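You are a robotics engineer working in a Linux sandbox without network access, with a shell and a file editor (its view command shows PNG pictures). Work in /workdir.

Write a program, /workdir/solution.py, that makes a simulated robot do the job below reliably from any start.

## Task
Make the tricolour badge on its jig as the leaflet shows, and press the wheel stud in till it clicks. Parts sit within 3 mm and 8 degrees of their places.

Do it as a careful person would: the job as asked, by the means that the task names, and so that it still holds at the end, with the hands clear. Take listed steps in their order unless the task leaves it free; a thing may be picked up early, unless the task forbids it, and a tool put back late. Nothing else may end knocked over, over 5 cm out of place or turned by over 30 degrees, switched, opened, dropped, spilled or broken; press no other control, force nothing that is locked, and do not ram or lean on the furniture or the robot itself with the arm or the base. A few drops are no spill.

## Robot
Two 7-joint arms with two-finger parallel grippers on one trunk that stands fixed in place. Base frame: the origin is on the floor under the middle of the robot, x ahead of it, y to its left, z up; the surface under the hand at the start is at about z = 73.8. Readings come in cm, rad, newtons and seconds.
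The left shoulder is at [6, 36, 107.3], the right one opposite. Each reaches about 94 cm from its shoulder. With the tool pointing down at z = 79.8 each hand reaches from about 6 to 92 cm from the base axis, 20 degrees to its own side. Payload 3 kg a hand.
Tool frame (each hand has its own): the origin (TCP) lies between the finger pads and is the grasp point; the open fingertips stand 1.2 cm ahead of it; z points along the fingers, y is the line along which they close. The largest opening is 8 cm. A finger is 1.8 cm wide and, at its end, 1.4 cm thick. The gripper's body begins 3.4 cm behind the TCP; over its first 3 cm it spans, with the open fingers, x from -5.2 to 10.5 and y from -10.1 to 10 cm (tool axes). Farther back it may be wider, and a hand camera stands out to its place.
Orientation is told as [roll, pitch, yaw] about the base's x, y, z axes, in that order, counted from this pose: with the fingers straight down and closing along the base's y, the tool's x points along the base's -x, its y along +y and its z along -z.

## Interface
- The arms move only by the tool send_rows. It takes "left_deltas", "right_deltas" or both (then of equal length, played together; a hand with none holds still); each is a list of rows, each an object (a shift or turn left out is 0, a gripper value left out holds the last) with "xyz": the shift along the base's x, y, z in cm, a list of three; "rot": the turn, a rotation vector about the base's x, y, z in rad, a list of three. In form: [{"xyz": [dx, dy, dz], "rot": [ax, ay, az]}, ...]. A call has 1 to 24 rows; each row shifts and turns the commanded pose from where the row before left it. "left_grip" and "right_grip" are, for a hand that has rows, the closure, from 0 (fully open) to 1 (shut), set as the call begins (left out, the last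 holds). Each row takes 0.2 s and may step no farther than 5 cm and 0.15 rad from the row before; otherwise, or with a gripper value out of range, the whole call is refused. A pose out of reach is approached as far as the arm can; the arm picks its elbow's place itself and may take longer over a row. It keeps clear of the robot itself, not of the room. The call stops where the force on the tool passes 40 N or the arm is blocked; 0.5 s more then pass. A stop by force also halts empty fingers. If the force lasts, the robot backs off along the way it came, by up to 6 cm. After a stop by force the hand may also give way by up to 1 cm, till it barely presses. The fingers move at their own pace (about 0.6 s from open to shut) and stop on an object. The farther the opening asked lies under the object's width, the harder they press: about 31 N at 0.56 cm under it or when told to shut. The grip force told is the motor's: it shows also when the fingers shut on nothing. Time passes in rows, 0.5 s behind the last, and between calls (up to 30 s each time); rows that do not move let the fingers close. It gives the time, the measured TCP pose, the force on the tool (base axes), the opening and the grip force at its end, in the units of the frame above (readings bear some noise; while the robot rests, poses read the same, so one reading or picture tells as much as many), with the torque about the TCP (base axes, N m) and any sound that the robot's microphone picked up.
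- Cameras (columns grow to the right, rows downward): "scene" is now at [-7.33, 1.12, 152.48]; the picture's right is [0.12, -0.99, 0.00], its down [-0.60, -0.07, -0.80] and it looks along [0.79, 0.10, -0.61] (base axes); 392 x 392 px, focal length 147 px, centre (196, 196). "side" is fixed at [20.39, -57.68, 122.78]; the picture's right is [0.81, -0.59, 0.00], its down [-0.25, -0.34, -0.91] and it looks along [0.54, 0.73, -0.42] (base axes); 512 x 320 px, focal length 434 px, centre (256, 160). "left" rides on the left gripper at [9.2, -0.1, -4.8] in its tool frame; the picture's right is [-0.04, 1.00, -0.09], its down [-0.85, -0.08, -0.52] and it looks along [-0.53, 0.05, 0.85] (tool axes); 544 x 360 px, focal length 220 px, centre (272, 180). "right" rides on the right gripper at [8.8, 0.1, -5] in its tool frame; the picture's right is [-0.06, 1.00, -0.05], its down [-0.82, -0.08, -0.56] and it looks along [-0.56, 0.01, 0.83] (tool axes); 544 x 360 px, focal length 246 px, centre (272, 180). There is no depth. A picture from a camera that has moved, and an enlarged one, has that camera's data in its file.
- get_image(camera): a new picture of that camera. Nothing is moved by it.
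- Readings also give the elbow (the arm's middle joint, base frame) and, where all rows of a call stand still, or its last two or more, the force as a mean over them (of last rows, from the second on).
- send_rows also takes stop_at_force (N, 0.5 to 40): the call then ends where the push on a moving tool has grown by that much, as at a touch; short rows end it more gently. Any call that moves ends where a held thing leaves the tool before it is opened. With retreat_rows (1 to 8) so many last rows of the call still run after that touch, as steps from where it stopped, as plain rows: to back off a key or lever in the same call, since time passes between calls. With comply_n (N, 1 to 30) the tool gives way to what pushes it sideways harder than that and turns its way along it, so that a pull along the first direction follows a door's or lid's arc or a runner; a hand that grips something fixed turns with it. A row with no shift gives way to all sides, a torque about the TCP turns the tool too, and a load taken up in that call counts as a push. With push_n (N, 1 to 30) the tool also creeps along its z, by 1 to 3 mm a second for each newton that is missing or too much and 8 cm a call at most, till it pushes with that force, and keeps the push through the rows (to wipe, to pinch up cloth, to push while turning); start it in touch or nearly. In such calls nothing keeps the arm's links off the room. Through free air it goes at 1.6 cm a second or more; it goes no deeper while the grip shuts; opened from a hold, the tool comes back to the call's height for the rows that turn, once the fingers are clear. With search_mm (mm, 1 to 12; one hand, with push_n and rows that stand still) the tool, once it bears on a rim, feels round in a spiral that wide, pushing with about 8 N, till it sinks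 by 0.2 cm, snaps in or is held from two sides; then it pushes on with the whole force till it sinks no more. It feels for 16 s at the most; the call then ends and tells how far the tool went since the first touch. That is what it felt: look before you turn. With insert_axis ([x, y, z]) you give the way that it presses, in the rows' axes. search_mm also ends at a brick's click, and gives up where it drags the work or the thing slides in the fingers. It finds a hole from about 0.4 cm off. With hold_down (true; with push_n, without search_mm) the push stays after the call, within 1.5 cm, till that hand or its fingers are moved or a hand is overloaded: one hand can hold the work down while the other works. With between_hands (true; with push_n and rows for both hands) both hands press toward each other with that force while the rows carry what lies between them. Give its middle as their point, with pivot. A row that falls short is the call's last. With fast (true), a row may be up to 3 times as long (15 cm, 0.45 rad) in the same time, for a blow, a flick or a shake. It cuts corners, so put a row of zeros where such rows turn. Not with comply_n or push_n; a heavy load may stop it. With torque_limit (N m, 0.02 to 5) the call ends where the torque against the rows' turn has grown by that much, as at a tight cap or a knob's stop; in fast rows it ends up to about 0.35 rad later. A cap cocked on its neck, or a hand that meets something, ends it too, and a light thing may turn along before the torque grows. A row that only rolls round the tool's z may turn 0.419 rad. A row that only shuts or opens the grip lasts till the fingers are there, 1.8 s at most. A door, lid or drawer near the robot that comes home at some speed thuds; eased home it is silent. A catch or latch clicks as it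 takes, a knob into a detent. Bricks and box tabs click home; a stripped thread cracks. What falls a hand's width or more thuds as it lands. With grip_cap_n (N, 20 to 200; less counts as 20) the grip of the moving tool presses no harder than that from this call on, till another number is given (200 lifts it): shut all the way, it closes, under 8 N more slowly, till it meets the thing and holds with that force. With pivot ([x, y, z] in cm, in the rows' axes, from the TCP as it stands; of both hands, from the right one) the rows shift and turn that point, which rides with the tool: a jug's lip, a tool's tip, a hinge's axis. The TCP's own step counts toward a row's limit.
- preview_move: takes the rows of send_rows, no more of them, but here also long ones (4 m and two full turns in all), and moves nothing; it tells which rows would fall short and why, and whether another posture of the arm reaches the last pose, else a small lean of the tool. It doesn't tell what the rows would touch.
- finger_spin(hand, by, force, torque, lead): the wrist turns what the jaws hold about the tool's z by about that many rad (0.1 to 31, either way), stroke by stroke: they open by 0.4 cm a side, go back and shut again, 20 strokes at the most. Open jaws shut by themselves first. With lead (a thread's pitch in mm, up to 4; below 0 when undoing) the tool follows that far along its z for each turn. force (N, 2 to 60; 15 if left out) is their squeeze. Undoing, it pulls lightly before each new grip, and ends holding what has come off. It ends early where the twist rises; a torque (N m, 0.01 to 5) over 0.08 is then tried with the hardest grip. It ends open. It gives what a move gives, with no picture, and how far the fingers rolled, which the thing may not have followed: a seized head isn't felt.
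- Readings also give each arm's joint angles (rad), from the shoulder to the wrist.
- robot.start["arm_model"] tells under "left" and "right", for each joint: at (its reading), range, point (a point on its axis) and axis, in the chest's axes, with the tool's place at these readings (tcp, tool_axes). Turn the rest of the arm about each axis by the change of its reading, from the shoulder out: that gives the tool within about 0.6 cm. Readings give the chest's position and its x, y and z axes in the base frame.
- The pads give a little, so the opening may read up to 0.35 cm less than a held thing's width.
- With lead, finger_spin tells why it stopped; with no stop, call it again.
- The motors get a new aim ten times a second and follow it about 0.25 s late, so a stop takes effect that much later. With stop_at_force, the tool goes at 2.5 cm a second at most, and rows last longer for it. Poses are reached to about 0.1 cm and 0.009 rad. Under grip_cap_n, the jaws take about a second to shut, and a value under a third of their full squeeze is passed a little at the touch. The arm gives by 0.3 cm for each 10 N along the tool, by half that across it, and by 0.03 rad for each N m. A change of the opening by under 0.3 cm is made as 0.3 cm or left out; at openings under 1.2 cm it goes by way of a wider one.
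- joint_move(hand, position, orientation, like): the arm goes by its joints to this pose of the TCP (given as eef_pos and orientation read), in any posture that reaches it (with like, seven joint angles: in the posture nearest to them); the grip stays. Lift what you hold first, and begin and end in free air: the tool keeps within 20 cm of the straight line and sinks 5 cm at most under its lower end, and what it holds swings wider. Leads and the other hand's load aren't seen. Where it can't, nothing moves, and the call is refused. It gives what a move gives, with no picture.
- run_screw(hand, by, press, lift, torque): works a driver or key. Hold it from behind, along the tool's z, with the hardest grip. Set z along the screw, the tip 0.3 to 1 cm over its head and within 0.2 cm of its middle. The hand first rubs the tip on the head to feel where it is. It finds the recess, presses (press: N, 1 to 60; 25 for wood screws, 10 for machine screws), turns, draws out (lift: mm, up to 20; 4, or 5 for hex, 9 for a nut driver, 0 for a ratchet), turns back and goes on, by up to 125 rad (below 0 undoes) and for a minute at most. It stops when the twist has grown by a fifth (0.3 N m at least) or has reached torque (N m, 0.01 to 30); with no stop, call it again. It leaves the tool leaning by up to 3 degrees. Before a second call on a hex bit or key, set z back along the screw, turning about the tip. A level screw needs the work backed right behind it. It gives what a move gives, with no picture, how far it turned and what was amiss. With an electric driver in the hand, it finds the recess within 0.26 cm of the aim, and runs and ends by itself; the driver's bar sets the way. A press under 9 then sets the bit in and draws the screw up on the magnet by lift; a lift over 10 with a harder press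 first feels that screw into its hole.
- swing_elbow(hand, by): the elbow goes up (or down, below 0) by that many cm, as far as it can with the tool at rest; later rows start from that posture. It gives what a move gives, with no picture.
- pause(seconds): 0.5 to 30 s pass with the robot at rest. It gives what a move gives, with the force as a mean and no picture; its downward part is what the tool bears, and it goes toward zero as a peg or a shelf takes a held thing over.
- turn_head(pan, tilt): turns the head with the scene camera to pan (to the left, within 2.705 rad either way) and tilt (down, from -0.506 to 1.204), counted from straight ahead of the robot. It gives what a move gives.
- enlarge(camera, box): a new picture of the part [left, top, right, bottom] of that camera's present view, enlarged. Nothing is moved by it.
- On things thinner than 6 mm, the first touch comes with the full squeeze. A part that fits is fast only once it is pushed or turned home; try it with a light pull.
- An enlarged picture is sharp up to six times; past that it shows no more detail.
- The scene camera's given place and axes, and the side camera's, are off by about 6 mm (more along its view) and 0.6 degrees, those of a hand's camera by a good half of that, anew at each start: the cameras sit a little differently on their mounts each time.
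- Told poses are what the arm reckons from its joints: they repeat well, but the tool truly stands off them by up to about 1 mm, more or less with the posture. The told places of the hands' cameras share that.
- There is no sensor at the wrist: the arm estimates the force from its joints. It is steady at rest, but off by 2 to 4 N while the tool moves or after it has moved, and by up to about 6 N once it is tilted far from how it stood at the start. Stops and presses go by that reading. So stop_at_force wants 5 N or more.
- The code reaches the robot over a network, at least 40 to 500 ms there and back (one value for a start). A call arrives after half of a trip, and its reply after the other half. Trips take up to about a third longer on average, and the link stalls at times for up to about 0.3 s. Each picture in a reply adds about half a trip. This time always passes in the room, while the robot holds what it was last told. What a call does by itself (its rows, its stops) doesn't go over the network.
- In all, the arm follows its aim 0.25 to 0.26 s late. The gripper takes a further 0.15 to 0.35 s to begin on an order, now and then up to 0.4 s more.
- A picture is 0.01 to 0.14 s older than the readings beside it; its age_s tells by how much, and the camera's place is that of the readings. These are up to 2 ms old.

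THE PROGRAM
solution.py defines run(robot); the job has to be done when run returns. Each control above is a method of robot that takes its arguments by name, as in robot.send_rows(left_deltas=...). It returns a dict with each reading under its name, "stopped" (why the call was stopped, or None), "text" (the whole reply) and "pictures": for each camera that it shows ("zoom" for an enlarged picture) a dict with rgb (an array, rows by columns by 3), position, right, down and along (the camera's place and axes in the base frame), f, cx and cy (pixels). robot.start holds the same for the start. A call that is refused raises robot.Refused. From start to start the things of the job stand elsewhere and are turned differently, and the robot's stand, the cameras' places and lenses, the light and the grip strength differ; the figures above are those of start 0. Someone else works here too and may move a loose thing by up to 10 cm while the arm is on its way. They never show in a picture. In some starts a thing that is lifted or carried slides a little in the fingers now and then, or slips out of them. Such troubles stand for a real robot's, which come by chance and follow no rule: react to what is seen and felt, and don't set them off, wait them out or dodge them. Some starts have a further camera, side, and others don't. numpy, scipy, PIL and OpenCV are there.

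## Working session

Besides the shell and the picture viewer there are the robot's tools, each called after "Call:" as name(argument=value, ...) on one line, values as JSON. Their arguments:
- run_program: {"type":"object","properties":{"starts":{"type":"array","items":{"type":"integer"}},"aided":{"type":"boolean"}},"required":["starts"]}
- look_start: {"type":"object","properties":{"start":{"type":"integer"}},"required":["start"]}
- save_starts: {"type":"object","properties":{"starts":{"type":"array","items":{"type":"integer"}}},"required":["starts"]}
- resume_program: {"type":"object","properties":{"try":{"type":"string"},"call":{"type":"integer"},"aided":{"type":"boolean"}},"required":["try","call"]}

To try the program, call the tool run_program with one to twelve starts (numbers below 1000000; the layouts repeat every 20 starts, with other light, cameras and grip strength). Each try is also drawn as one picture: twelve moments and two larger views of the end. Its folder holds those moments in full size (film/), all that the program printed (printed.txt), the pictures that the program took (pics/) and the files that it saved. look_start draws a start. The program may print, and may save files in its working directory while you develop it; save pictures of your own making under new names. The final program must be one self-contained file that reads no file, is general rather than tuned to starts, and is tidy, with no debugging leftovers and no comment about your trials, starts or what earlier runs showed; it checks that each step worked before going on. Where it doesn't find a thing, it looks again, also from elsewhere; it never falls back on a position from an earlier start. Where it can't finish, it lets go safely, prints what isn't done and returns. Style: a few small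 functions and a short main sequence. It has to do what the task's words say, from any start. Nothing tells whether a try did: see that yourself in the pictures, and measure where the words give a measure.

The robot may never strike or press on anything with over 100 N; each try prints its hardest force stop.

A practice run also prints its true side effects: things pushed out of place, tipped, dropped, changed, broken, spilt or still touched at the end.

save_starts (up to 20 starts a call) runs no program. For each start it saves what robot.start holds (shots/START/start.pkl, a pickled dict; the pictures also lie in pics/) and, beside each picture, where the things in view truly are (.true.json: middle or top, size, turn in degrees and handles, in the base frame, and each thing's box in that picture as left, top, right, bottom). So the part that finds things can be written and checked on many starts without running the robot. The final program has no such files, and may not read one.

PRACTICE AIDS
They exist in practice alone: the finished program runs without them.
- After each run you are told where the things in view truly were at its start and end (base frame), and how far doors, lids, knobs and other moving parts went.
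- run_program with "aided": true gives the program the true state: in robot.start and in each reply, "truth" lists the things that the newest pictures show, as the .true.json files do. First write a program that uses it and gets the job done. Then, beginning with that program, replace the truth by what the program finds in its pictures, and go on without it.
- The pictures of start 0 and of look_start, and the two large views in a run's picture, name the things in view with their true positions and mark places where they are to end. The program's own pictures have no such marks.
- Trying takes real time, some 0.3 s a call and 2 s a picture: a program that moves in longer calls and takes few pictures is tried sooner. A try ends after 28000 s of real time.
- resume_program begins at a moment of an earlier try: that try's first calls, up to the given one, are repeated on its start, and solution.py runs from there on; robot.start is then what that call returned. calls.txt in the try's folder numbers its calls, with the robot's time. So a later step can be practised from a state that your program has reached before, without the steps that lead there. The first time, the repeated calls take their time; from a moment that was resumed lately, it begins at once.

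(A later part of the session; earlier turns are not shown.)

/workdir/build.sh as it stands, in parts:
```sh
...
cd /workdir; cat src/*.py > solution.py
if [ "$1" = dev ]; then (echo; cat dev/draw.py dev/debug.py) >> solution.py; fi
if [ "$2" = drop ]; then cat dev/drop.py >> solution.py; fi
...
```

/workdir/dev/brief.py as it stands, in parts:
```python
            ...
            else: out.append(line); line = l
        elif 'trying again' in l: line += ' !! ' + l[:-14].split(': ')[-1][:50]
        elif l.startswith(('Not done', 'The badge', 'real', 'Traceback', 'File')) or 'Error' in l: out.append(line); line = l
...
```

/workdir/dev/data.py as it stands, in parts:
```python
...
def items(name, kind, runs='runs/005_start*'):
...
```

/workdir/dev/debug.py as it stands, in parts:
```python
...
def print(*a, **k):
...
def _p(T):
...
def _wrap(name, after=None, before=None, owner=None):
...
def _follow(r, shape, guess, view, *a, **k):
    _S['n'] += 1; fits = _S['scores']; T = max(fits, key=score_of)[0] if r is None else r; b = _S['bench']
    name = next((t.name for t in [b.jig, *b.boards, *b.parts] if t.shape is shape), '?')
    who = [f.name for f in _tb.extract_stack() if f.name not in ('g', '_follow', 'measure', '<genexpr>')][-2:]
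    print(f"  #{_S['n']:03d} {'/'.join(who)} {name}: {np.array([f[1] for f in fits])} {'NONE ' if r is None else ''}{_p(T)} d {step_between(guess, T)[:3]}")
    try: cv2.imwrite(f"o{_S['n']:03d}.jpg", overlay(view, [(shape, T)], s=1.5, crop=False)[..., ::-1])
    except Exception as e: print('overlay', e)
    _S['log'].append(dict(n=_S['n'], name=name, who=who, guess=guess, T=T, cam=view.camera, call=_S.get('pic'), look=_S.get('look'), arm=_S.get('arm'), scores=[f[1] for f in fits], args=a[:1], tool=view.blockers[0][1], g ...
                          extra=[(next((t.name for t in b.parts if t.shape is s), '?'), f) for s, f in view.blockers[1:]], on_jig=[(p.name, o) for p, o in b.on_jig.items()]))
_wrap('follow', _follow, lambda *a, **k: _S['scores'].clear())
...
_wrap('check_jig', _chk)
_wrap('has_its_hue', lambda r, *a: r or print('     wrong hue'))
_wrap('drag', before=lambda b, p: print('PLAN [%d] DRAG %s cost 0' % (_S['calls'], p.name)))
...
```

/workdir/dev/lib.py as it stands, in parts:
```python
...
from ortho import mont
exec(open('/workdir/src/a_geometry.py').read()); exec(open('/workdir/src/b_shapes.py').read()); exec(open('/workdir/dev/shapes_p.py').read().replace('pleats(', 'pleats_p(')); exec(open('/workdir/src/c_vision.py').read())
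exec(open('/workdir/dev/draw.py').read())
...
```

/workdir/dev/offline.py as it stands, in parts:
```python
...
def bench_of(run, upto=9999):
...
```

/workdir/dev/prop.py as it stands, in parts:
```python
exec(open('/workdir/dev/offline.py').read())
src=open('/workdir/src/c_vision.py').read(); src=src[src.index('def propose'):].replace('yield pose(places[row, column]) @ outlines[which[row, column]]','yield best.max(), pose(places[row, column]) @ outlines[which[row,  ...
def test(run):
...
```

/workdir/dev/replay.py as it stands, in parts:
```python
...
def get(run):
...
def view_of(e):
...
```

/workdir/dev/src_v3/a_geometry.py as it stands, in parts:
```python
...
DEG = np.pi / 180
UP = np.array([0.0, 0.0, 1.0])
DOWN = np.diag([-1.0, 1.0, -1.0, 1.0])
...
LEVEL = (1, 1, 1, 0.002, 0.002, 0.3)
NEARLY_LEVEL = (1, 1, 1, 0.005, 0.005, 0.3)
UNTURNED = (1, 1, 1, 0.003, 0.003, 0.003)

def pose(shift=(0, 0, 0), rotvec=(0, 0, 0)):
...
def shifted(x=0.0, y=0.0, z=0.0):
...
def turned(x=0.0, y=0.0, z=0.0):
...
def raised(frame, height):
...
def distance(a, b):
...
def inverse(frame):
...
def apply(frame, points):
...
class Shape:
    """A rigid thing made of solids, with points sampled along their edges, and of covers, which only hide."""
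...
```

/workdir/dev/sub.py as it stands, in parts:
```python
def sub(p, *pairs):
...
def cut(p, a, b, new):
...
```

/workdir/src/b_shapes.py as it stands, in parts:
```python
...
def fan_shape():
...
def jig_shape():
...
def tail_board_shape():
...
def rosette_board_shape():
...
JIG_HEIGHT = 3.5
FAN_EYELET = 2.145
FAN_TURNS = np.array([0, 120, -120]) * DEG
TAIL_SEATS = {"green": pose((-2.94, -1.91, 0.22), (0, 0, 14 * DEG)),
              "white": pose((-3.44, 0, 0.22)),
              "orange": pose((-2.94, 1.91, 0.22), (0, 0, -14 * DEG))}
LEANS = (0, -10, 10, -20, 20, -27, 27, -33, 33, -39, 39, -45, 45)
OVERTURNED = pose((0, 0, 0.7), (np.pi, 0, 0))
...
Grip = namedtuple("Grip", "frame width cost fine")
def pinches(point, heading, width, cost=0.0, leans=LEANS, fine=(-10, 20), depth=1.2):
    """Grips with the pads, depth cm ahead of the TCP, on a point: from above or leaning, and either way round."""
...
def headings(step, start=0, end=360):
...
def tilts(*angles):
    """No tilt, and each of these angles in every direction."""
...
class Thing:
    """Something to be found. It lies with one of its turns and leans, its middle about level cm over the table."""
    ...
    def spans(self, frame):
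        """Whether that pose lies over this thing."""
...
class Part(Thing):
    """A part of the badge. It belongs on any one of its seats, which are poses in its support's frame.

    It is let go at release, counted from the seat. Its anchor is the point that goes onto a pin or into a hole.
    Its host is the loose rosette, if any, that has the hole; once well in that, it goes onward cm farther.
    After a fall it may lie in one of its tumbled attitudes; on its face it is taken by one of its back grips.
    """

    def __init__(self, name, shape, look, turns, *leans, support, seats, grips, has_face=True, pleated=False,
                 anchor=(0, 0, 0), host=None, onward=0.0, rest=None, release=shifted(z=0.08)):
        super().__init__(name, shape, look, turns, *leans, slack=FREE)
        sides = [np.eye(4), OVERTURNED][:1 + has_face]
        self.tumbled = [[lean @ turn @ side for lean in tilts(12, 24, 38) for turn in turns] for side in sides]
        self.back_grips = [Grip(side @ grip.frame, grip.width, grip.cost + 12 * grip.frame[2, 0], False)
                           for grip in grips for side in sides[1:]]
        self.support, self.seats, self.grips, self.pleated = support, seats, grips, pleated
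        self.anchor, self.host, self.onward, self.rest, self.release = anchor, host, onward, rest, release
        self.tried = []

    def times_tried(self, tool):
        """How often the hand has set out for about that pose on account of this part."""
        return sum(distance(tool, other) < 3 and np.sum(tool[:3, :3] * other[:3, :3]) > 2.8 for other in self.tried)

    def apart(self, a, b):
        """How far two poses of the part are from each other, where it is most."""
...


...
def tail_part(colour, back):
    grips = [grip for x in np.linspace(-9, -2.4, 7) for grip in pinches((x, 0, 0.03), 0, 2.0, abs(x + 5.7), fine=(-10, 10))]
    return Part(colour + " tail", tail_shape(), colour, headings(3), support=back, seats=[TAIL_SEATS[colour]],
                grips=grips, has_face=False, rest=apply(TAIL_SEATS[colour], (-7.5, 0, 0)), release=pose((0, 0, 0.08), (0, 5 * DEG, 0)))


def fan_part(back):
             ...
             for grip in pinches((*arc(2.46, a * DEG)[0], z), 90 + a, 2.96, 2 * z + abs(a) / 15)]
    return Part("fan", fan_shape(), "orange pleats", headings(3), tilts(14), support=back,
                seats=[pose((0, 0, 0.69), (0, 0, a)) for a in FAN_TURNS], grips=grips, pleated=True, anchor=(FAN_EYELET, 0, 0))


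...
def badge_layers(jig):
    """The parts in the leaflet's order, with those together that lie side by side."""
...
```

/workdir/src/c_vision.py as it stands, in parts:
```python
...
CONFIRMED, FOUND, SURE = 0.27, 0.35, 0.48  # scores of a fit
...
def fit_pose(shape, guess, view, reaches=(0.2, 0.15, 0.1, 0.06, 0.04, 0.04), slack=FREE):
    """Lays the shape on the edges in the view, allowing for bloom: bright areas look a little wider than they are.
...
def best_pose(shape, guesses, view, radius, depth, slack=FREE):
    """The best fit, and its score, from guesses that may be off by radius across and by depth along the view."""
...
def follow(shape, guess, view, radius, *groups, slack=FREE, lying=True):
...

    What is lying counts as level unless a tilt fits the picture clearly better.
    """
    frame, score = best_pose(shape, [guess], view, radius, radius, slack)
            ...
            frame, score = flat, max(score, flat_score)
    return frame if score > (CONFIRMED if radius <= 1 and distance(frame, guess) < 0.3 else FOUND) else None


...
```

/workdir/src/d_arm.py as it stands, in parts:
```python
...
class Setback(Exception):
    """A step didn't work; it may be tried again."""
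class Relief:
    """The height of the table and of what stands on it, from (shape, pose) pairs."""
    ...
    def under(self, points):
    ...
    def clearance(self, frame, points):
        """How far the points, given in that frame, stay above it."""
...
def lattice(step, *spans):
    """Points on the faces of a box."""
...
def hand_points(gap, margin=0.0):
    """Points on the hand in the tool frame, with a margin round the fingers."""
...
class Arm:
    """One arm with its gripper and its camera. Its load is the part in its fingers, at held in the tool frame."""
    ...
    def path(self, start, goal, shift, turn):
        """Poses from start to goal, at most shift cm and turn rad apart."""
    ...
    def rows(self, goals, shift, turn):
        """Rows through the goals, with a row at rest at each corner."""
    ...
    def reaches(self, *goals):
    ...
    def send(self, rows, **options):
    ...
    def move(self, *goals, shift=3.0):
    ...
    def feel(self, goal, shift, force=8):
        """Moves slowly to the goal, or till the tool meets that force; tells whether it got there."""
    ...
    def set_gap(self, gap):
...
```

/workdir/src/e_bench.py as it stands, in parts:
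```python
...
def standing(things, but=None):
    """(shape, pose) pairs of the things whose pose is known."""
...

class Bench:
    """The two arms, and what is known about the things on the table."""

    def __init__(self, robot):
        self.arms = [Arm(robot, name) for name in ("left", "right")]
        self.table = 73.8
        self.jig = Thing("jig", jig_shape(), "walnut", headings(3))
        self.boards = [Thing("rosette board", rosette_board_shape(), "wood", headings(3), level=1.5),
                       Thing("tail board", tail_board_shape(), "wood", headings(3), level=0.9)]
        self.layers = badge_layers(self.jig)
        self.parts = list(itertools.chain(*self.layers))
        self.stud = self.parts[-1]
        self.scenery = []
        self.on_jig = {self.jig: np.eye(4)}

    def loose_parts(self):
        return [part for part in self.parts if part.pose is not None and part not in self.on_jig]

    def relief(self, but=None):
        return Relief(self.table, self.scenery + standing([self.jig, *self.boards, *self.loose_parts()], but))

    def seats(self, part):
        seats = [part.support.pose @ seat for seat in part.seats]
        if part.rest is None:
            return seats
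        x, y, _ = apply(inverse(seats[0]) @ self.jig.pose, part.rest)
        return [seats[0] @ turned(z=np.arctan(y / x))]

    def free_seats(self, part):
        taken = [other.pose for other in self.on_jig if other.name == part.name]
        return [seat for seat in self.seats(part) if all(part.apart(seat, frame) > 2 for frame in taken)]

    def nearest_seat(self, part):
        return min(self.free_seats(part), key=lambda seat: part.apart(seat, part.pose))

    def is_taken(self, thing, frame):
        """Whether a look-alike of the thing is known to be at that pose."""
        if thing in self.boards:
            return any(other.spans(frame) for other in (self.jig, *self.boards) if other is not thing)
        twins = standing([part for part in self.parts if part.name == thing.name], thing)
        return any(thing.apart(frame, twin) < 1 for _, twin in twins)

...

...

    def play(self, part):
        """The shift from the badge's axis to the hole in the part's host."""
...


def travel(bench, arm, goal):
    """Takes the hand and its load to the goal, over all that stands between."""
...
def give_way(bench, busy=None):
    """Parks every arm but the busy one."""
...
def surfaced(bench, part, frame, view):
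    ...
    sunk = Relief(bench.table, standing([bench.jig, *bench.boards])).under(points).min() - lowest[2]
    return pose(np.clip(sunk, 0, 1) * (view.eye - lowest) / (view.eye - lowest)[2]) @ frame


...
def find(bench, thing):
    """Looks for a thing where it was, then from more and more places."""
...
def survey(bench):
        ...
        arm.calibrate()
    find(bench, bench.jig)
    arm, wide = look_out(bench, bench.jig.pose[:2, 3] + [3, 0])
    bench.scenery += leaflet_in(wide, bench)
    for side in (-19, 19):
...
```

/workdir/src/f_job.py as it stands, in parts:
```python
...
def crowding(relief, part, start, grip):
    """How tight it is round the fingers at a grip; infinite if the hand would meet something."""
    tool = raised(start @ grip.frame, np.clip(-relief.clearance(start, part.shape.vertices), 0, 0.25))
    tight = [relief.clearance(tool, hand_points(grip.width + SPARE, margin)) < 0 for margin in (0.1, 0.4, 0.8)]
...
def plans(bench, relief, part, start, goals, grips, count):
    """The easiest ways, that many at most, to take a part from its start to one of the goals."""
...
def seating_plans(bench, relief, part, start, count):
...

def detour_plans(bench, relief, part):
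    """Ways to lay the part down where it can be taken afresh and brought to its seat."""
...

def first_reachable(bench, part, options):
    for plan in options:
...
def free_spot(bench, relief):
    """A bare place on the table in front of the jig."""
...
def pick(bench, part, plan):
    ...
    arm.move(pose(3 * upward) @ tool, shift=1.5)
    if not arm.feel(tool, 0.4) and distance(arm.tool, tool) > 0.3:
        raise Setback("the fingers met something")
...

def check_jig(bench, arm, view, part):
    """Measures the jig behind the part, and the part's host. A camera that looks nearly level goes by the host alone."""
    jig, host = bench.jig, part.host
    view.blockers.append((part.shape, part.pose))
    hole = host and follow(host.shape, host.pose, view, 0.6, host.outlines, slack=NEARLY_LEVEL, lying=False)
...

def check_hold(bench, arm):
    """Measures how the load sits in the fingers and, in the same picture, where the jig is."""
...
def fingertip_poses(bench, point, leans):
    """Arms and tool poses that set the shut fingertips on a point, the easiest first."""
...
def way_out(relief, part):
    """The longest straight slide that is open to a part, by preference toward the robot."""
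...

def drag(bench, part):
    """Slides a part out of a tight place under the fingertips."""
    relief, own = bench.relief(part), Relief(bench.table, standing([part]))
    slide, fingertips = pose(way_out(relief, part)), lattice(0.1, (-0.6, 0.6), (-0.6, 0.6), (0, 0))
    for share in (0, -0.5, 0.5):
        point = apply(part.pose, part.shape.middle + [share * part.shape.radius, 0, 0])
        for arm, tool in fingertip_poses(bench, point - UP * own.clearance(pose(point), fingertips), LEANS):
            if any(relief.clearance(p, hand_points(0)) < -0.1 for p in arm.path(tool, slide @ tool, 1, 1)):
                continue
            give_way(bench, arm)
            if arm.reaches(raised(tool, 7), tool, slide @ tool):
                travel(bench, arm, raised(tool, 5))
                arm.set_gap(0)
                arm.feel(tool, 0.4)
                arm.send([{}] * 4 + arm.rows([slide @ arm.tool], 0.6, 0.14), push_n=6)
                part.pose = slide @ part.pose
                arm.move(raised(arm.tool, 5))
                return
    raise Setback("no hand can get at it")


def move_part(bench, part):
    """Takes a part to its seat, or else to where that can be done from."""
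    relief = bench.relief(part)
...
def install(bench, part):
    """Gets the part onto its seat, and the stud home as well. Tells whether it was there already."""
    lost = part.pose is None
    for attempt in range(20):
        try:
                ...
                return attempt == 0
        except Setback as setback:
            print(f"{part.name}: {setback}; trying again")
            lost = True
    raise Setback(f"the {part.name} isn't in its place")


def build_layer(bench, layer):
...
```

View /tmp/m.png

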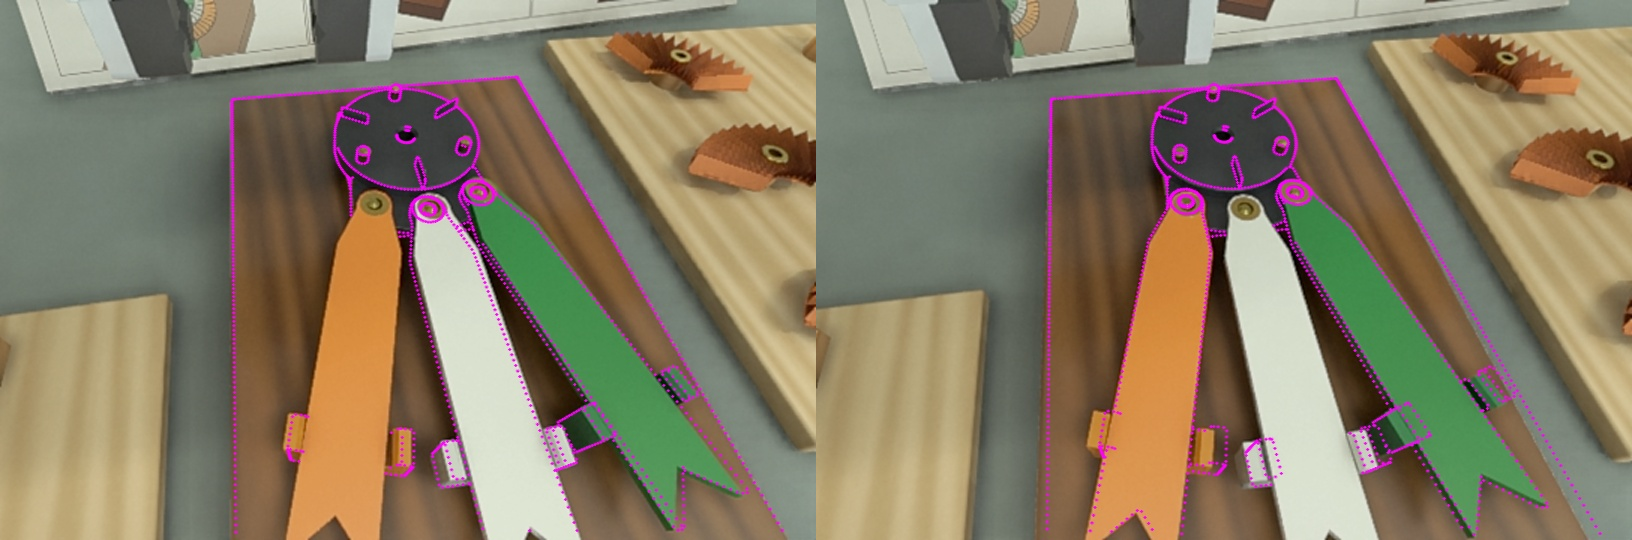

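```bash
cd /workdir && cat > /tmp/e.py <<'EOF'
exec(open('dev/sub.py').read())
cut('src/e_bench.py', 'class Bench:', '    def play(', '''class Bench:
    """The two arms, and what is known about the things on the table. Joined parts keep their offset from their seat."""

    def __init__(self, robot):
        self.arms = [Arm(robot, name) for name in ("left", "right")]
        self.table = 73.8
        facing = headings(3, -90, 90)
        self.jig = Thing("jig", jig_shape(), "walnut", facing)
        self.boards = [Thing("rosette board", rosette_board_shape(), "wood", facing, level=1.5),
                       Thing("tail board", tail_board_shape(), "wood", facing, level=0.9)]
        self.layers = badge_layers(self.jig)
        self.parts = list(itertools.chain(*self.layers))
        self.back, self.stud = self.parts[0], self.parts[-1]
        self.scenery, self.joined = [], {}

    def loose_parts(self):
        return [part for part in self.parts if part not in self.joined]

    def relief(self, but=None):
        return Relief(self.table, self.scenery + standing([self.jig, *self.boards, *self.loose_parts()], but))

    def seats(self, part):
        seats = [part.support.pose @ seat for seat in part.seats]
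        if part.rest is None:
            return seats
        x, y, _ = apply(inverse(seats[0]) @ self.jig.pose, part.rest)
        return [seats[0] @ turned(z=np.arctan(y / x))]

    def free_seats(self, part):
        taken = [other.pose for other in self.joined if other.name == part.name]
        return [seat for seat in self.seats(part) if all(part.apart(seat, frame) > 2 for frame in taken)]

    def nearest_seat(self, part):
        return min(self.free_seats(part), key=lambda seat: part.apart(seat, part.pose))

    def is_taken(self, thing, frame):
        """Whether a look-alike of the thing is known to be at that pose."""
        if thing not in self.parts:
            middle = frame @ pose(thing.shape.middle)
            return any(other.spans(middle) for other in (self.jig, *self.boards) if other is not thing)
        twins = standing([part for part in self.parts if part.name == thing.name], thing)
        return any(thing.apart(frame, twin) < 1 for _, twin in twins)

    def note(self, thing, frame):
        """Keeps a pose that was seen, if any, and tells whether there was one. What lies on the thing moves along."""
        if frame is None or self.is_taken(thing, frame):
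            return False
        if thing in self.boards:
            frame[2, 3] = self.table
            for part in self.loose_parts():
                if thing.spans(part.pose):
                    part.pose = frame @ inverse(thing.pose) @ part.pose
        elif thing in self.joined:
            self.joined[thing] = inverse(self.seats(thing)[0]) @ frame
        elif thing is self.stud:
            x, y, _ = (-UP if thing.pose is None or abs(frame[2, 2]) < 0.7 else thing.pose[:3, 0]) @ frame[:3, :3]
            frame = frame @ turned(z=np.arctan2(y, x))
        thing.pose = frame
        for part, offset in self.joined.items():
            part.pose = self.seats(part)[0] @ offset
        return True

    def level_table(self):
        """Takes the table's height from the jig's."""
        self.table = self.jig.pose[2, 3] - JIG_HEIGHT
        for _, frame in standing(self.boards):
            frame[2, 3] = self.table

    def set_joined(self, part, joined):
        """A joined part counts as a piece of the jig. Pleated parts keep some play, so they only cover it."""
        if joined:
            self.joined[part] = inverse(self.seats(part)[0]) @ part.pose
        else:
            self.joined.pop(part, None)
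        solids, covers = jig_shape().solids, []
        for piece in self.joined:
            offset = inverse(self.jig.pose) @ piece.pose
            (covers if piece.pleated else solids).extend(apply(offset, solid) for solid in piece.shape.solids)
        self.jig.shape = Shape(solids, covers=covers)

''')
sub('src/e_bench.py', ('''    find(bench, bench.jig)
''', '''    find(bench, bench.jig)
    bench.level_table()
'''), ('np.clip(sunk, 0, 1)', 'np.clip(sunk - 0.1, 0, 1)'))
sub('src/a_geometry.py', ('UNTURNED =', 'SLIDING = (1, 1, 0.003, 0.002, 0.002, 0.1)\nUNTURNED ='))
sub('src/c_vision.py', ('''    return frame if score > (CONFIRMED if radius <= 1 and distance(frame, guess) < 0.3 else FOUND) else None
''', '''    plausible = shape.radius > 10 or radius <= 1 and distance(frame, guess) < 0.3
    return frame if score > (CONFIRMED if plausible else FOUND) else None
'''), ('''    What is lying counts as level unless a tilt fits the picture clearly better.
''', '''    What is lying counts as level unless a tilt fits the picture clearly better. A weaker fit will do
    for a large shape, and for one that is just where it was expected.
'''))
sub('src/b_shapes.py',
('''    After a fall it may lie in one of its tumbled attitudes; on its face it is taken by one of its back grips.
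''', '''    After a fall it may lie in one of its tumbled attitudes; on its face it is taken by one of its back grips.
    The fingertips aim to pass a thin part by its bite, unless they meet what it lies on.
'''),
('''has_face=True, pleated=False,
                 anchor=(0, 0, 0), host=None, onward=0.0, rest=None, release=shifted(z=0.08)):''', '''has_face=True, on_edge=(), pleated=False,
                 bite=0.0, anchor=(0, 0, 0), host=None, onward=0.0, rest=None, release=shifted(z=0.08)):'''),
('''        self.back_grips = [Grip(side @ grip.frame, grip.width, grip.cost + 12 * grip.frame[2, 0], False)
                           for grip in grips for side in sides[1:]]
        self.support, self.seats, self.grips, self.pleated = support, seats, grips, pleated
''', '''        self.tumbled[0] += [turn @ side for side in on_edge for turn in turns]
        self.back_grips = [Grip(side @ grip.frame, grip.width, grip.cost, False) for grip in grips for side in sides[1:]]
        self.support, self.seats, self.grips, self.pleated, self.bite = support, seats, grips, pleated, bite
'''),
('''pinches((x, 0, 0.03), 0''', '''pinches((x, 0, -0.15), 0'''),
('''                grips=grips, has_face=False, rest=apply(TAIL_SEATS[colour], (-7.5, 0, 0)), release=pose((0, 0, 0.08), (0, 5 * DEG, 0)))''',
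'''                grips=grips, bite=0.18, has_face=False, on_edge=[turned(x=a * DEG) for a in (-84, -68, -52, 52, 68, 84)],
                rest=apply(TAIL_SEATS[colour], (-7.5, 0, 0)), release=pose((0, 0, 0.08), (0, 6 * DEG, 0)))'''),
('''    return Part("fan", fan_shape(), "orange pleats", headings(3), tilts(14), support=back,
                seats=[pose((0, 0, 0.69), (0, 0, a)) for a in FAN_TURNS], grips=grips, pleated=True, anchor=(FAN_EYELET, 0, 0))''',
'''    on_edge = [turned(x=tilt * DEG) @ turned(z=a * DEG) for tilt in (60, 90, 120) for a in (60, 90, 120, 270)]
    return Part("fan", fan_shape(), "orange pleats", headings(3), tilts(14), support=back, grips=grips, on_edge=on_edge,
                seats=[pose((0, 0, 0.69), (0, 0, a)) for a in FAN_TURNS], pleated=True, anchor=(FAN_EYELET, 0, 0))'''))
sub('src/f_job.py',
('np.clip(-relief.clearance(start, part.shape.vertices), 0, 0.25))', 'part.bite + np.clip(-relief.clearance(start, part.shape.vertices), 0, 0.25))'),
('distance(arm.tool, tool) > 0.3:', 'distance(arm.tool, tool) > 0.3 + part.bite:'),
('''    check_jig(bench, arm, view, part)
    seat = bench''', '''    check_jig(bench, arm, view, part)
    check_back(bench, view)
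    bench.level_table()
    seat = bench'''),
('''def check_hold''', '''def check_back(bench, view):
    """Follows the back within the play of its slot, as long as enough of it shows."""
    if bench.back in bench.joined:
        view.blockers += standing(bench.joined, bench.back)
        frame, score = fit_pose(bench.back.shape, bench.back.pose, view, np.geomspace(0.3, 0.04, 9), SLIDING)
        if score > FOUND:
            bench.note(bench.back, frame)
            bench.set_joined(bench.back, True)


def check_hold'''))
cut('src/f_job.py', 'def detour_plans', 'def first_reachable', '''def resting_places(bench, relief, part, attitude):
    """Poses in that attitude, turned every way, just above a bare place."""
    spot, lying = free_spot(bench, relief), attitude @ pose(-part.shape.middle)
    lift = 0.1 + part.bite - apply(lying, part.shape.vertices)[:, 2].min()
    return [spot @ turn @ raised(lying, lift) for turn in headings(30)]


def detour_plans(bench, relief, part):
    """Ways to lay the part down where it can be taken afresh and brought to its seat."""
    rests = resting_places(bench, relief, part, part.attitudes[0])
    onward = [(plan.cost, rest) for rest in rests for plan in seating_plans(bench, relief, part, rest, 1)]
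    rests = [rest for _, rest in sorted(onward, key=cost_of)]
    for goals in (rests[:4], rests[4:]):
        yield from plans(bench, relief, part, part.pose, goals, part.grips, 10)


def overturning_plans(bench, relief, part):
    """Ways to let a part that lies on its face go from a level hand, tipped well past its edge; else to bring it into the open."""
    spot = raised(free_spot(bench, relief), 6.2)
    tools = [spot @ turn @ DOWN @ turned(y=90 * DEG) for turn in headings(30)]
    options = [plans(bench, relief, part, part.pose, [tool @ inverse(grip.frame) for tool in tools], [grip], 1)
               for grip in part.back_grips if (tools[0] @ inverse(grip.frame))[2, 2] > 0.5]
    yield from sorted(itertools.chain(*options), key=lambda plan: plan.cost - 12 * plan.goal[2, 2])[:20]
    yield from plans(bench, relief, part, part.pose, resting_places(bench, relief, part, OVERTURNED), part.back_grips, 10)


''')
cut('src/f_job.py', 'def drag(', 'def move_part', '''def drag(bench, part):
    """Slides a part out of a tight place under the fingertips."""
    relief, own = bench.relief(part), Relief(0, standing([part]))
    slide, fingertips = pose(way_out(relief, part)), lattice(0.1, (-0.6, 0.6), (-0.6, 0.6), (0, 0))
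    points = part.middle() + sorted(np.unique(lattice(0.5, (-4, 4), (-4, 4), (0, 0)), axis=0), key=np.linalg.norm)
    for point in points[own.under(points) > 0]:
        for arm, tool in fingertip_poses(bench, point - UP * own.clearance(pose(point), fingertips), LEANS):
            if any(relief.clearance(p, hand_points(0)) < -0.1 for p in arm.path(tool, slide @ tool, 1, 1)):
                continue
            give_way(bench, arm)
            if arm.reaches(raised(tool, 7), tool, slide @ tool):
                travel(bench, arm, raised(tool, 5))
                arm.set_gap(0)
                arm.feel(tool, 0.4)
                arm.send([{}] * 8, push_n=5)
                arm.send(arm.rows([slide @ arm.tool], 0.5, 0.14), push_n=5, stop_at_force=14)
                part.pose = pose((arm.tool - tool)[:3, 3]) @ part.pose
                arm.move(raised(arm.tool, 5))
                return
    raise Setback("no hand can get at it")


''')
sub('src/f_job.py', ('''        except Setback as setback:
            print(f"{part.name}: {setback}; trying again")
            lost = True
''', '''        except Setback as setback:
            print(f"{part.name}: {setback}")
            blind, lost = blind + lost, True
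            if blind == 3:
                break
'''), ('''    lost = part.pose is None
''', '''    lost, blind = part.pose is None, 0
'''))
sub('dev/debug.py', ("on_jig=[(p.name, o) for p, o in b.on_jig.items()]", "on_jig=[('jig', None)] + [(p.name, inverse(b.jig.pose) @ p.pose) for p in b.joined]"),
("_wrap('has_its_hue'", "_wrap('check_back', lambda r, b, v: print('     back', _p(inverse(b.jig.pose) @ b.back.pose)))\n_wrap('has_its_hue'"))
sub('dev/brief.py', ("elif 'trying again' in l: line += ' !! ' + l[:-14].split(': ')[-1][:50]", "elif re.match(r'(back|fan|\\w+ (tail|rosette|stud)): ', l): line += ' !! ' + l.split(': ')[-1][:40]"))
EOF
python /tmp/e.py; grep -n on_jig src/*.py; cat > /tmp/g.py <<'EOF'
exec(open('/workdir/dev/offline.py').read())
for run in ('020_start20','020_start22','020_start25','018_start37','018_start38', '018_start39'):
    L=get(run); out=run
    for nm in ('tail board','rosette board'):
        e=next(e for e in L.values() if e['name']==nm); v=view_of(e); sh=jig_shape(); g=raised(e['T'],2)@pose(-sh.middle)
        out+=f" jig on {nm} {best_pose(sh,[pose(apply(g,sh.middle))@a@pose(-sh.middle) for a in headings(3,-90,90)],v,1.8,2.3,LEVEL)[1]:.2f}"
        sh=rosette_board_shape() if 'tail' in nm else tail_board_shape()
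        out+=f" other {best_pose(sh,[e['T']@a for a in headings(3,-90,90)],v,1.8,2.3,LEVEL)[1]:.2f}"
    print(out)
b,L=bench_of('020_start25',20); r=b.relief()
for p in (b.parts[0], b.parts[4], b.parts[7], b.parts[8]):
    for k in (0,3):
        p.pose=raised(resting_places(b,r,p,OVERTURNED)[k],-.1); t=time.time(); q=next(overturning_plans(b,r,p)); print(p.name, round(q.cost,2), q.goal[2,2].round(2), q.arm.name, round(time.time()-t,1))
EOF
python /tmp/g.py
```

```text
020_start20 jig on tail board 0.15 other 0.18 jig on rosette board 0.22 other 0.33
020_start22 jig on tail board 0.23 other 0.25 jig on rosette board 0.27 other 0.33
020_start25 jig on tail board 0.23 other 0.23 jig on rosette board 0.29 other 0.26
018_start37 jig on tail board 0.26 other 0.30 jig on rosette board 0.34 other 0.33
018_start38 jig on tail board 0.19 other 0.22 jig on rosette board 0.28 other 0.33
018_start39 jig on tail board 0.21 other 0.25 jig on rosette board 0.23 other 0.28Traceback (most recent call last):
  File "/tmp/g.py", line 10, in <module>
    b,L=bench_of('020_start25',20); r=b.relief()
        ~~~~~~~~^^^^^^^^^^^^^^^^^^
  File "<string>", line 10, in bench_of
AttributeError: 'Bench' object has no attribute 'on_jig'
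```

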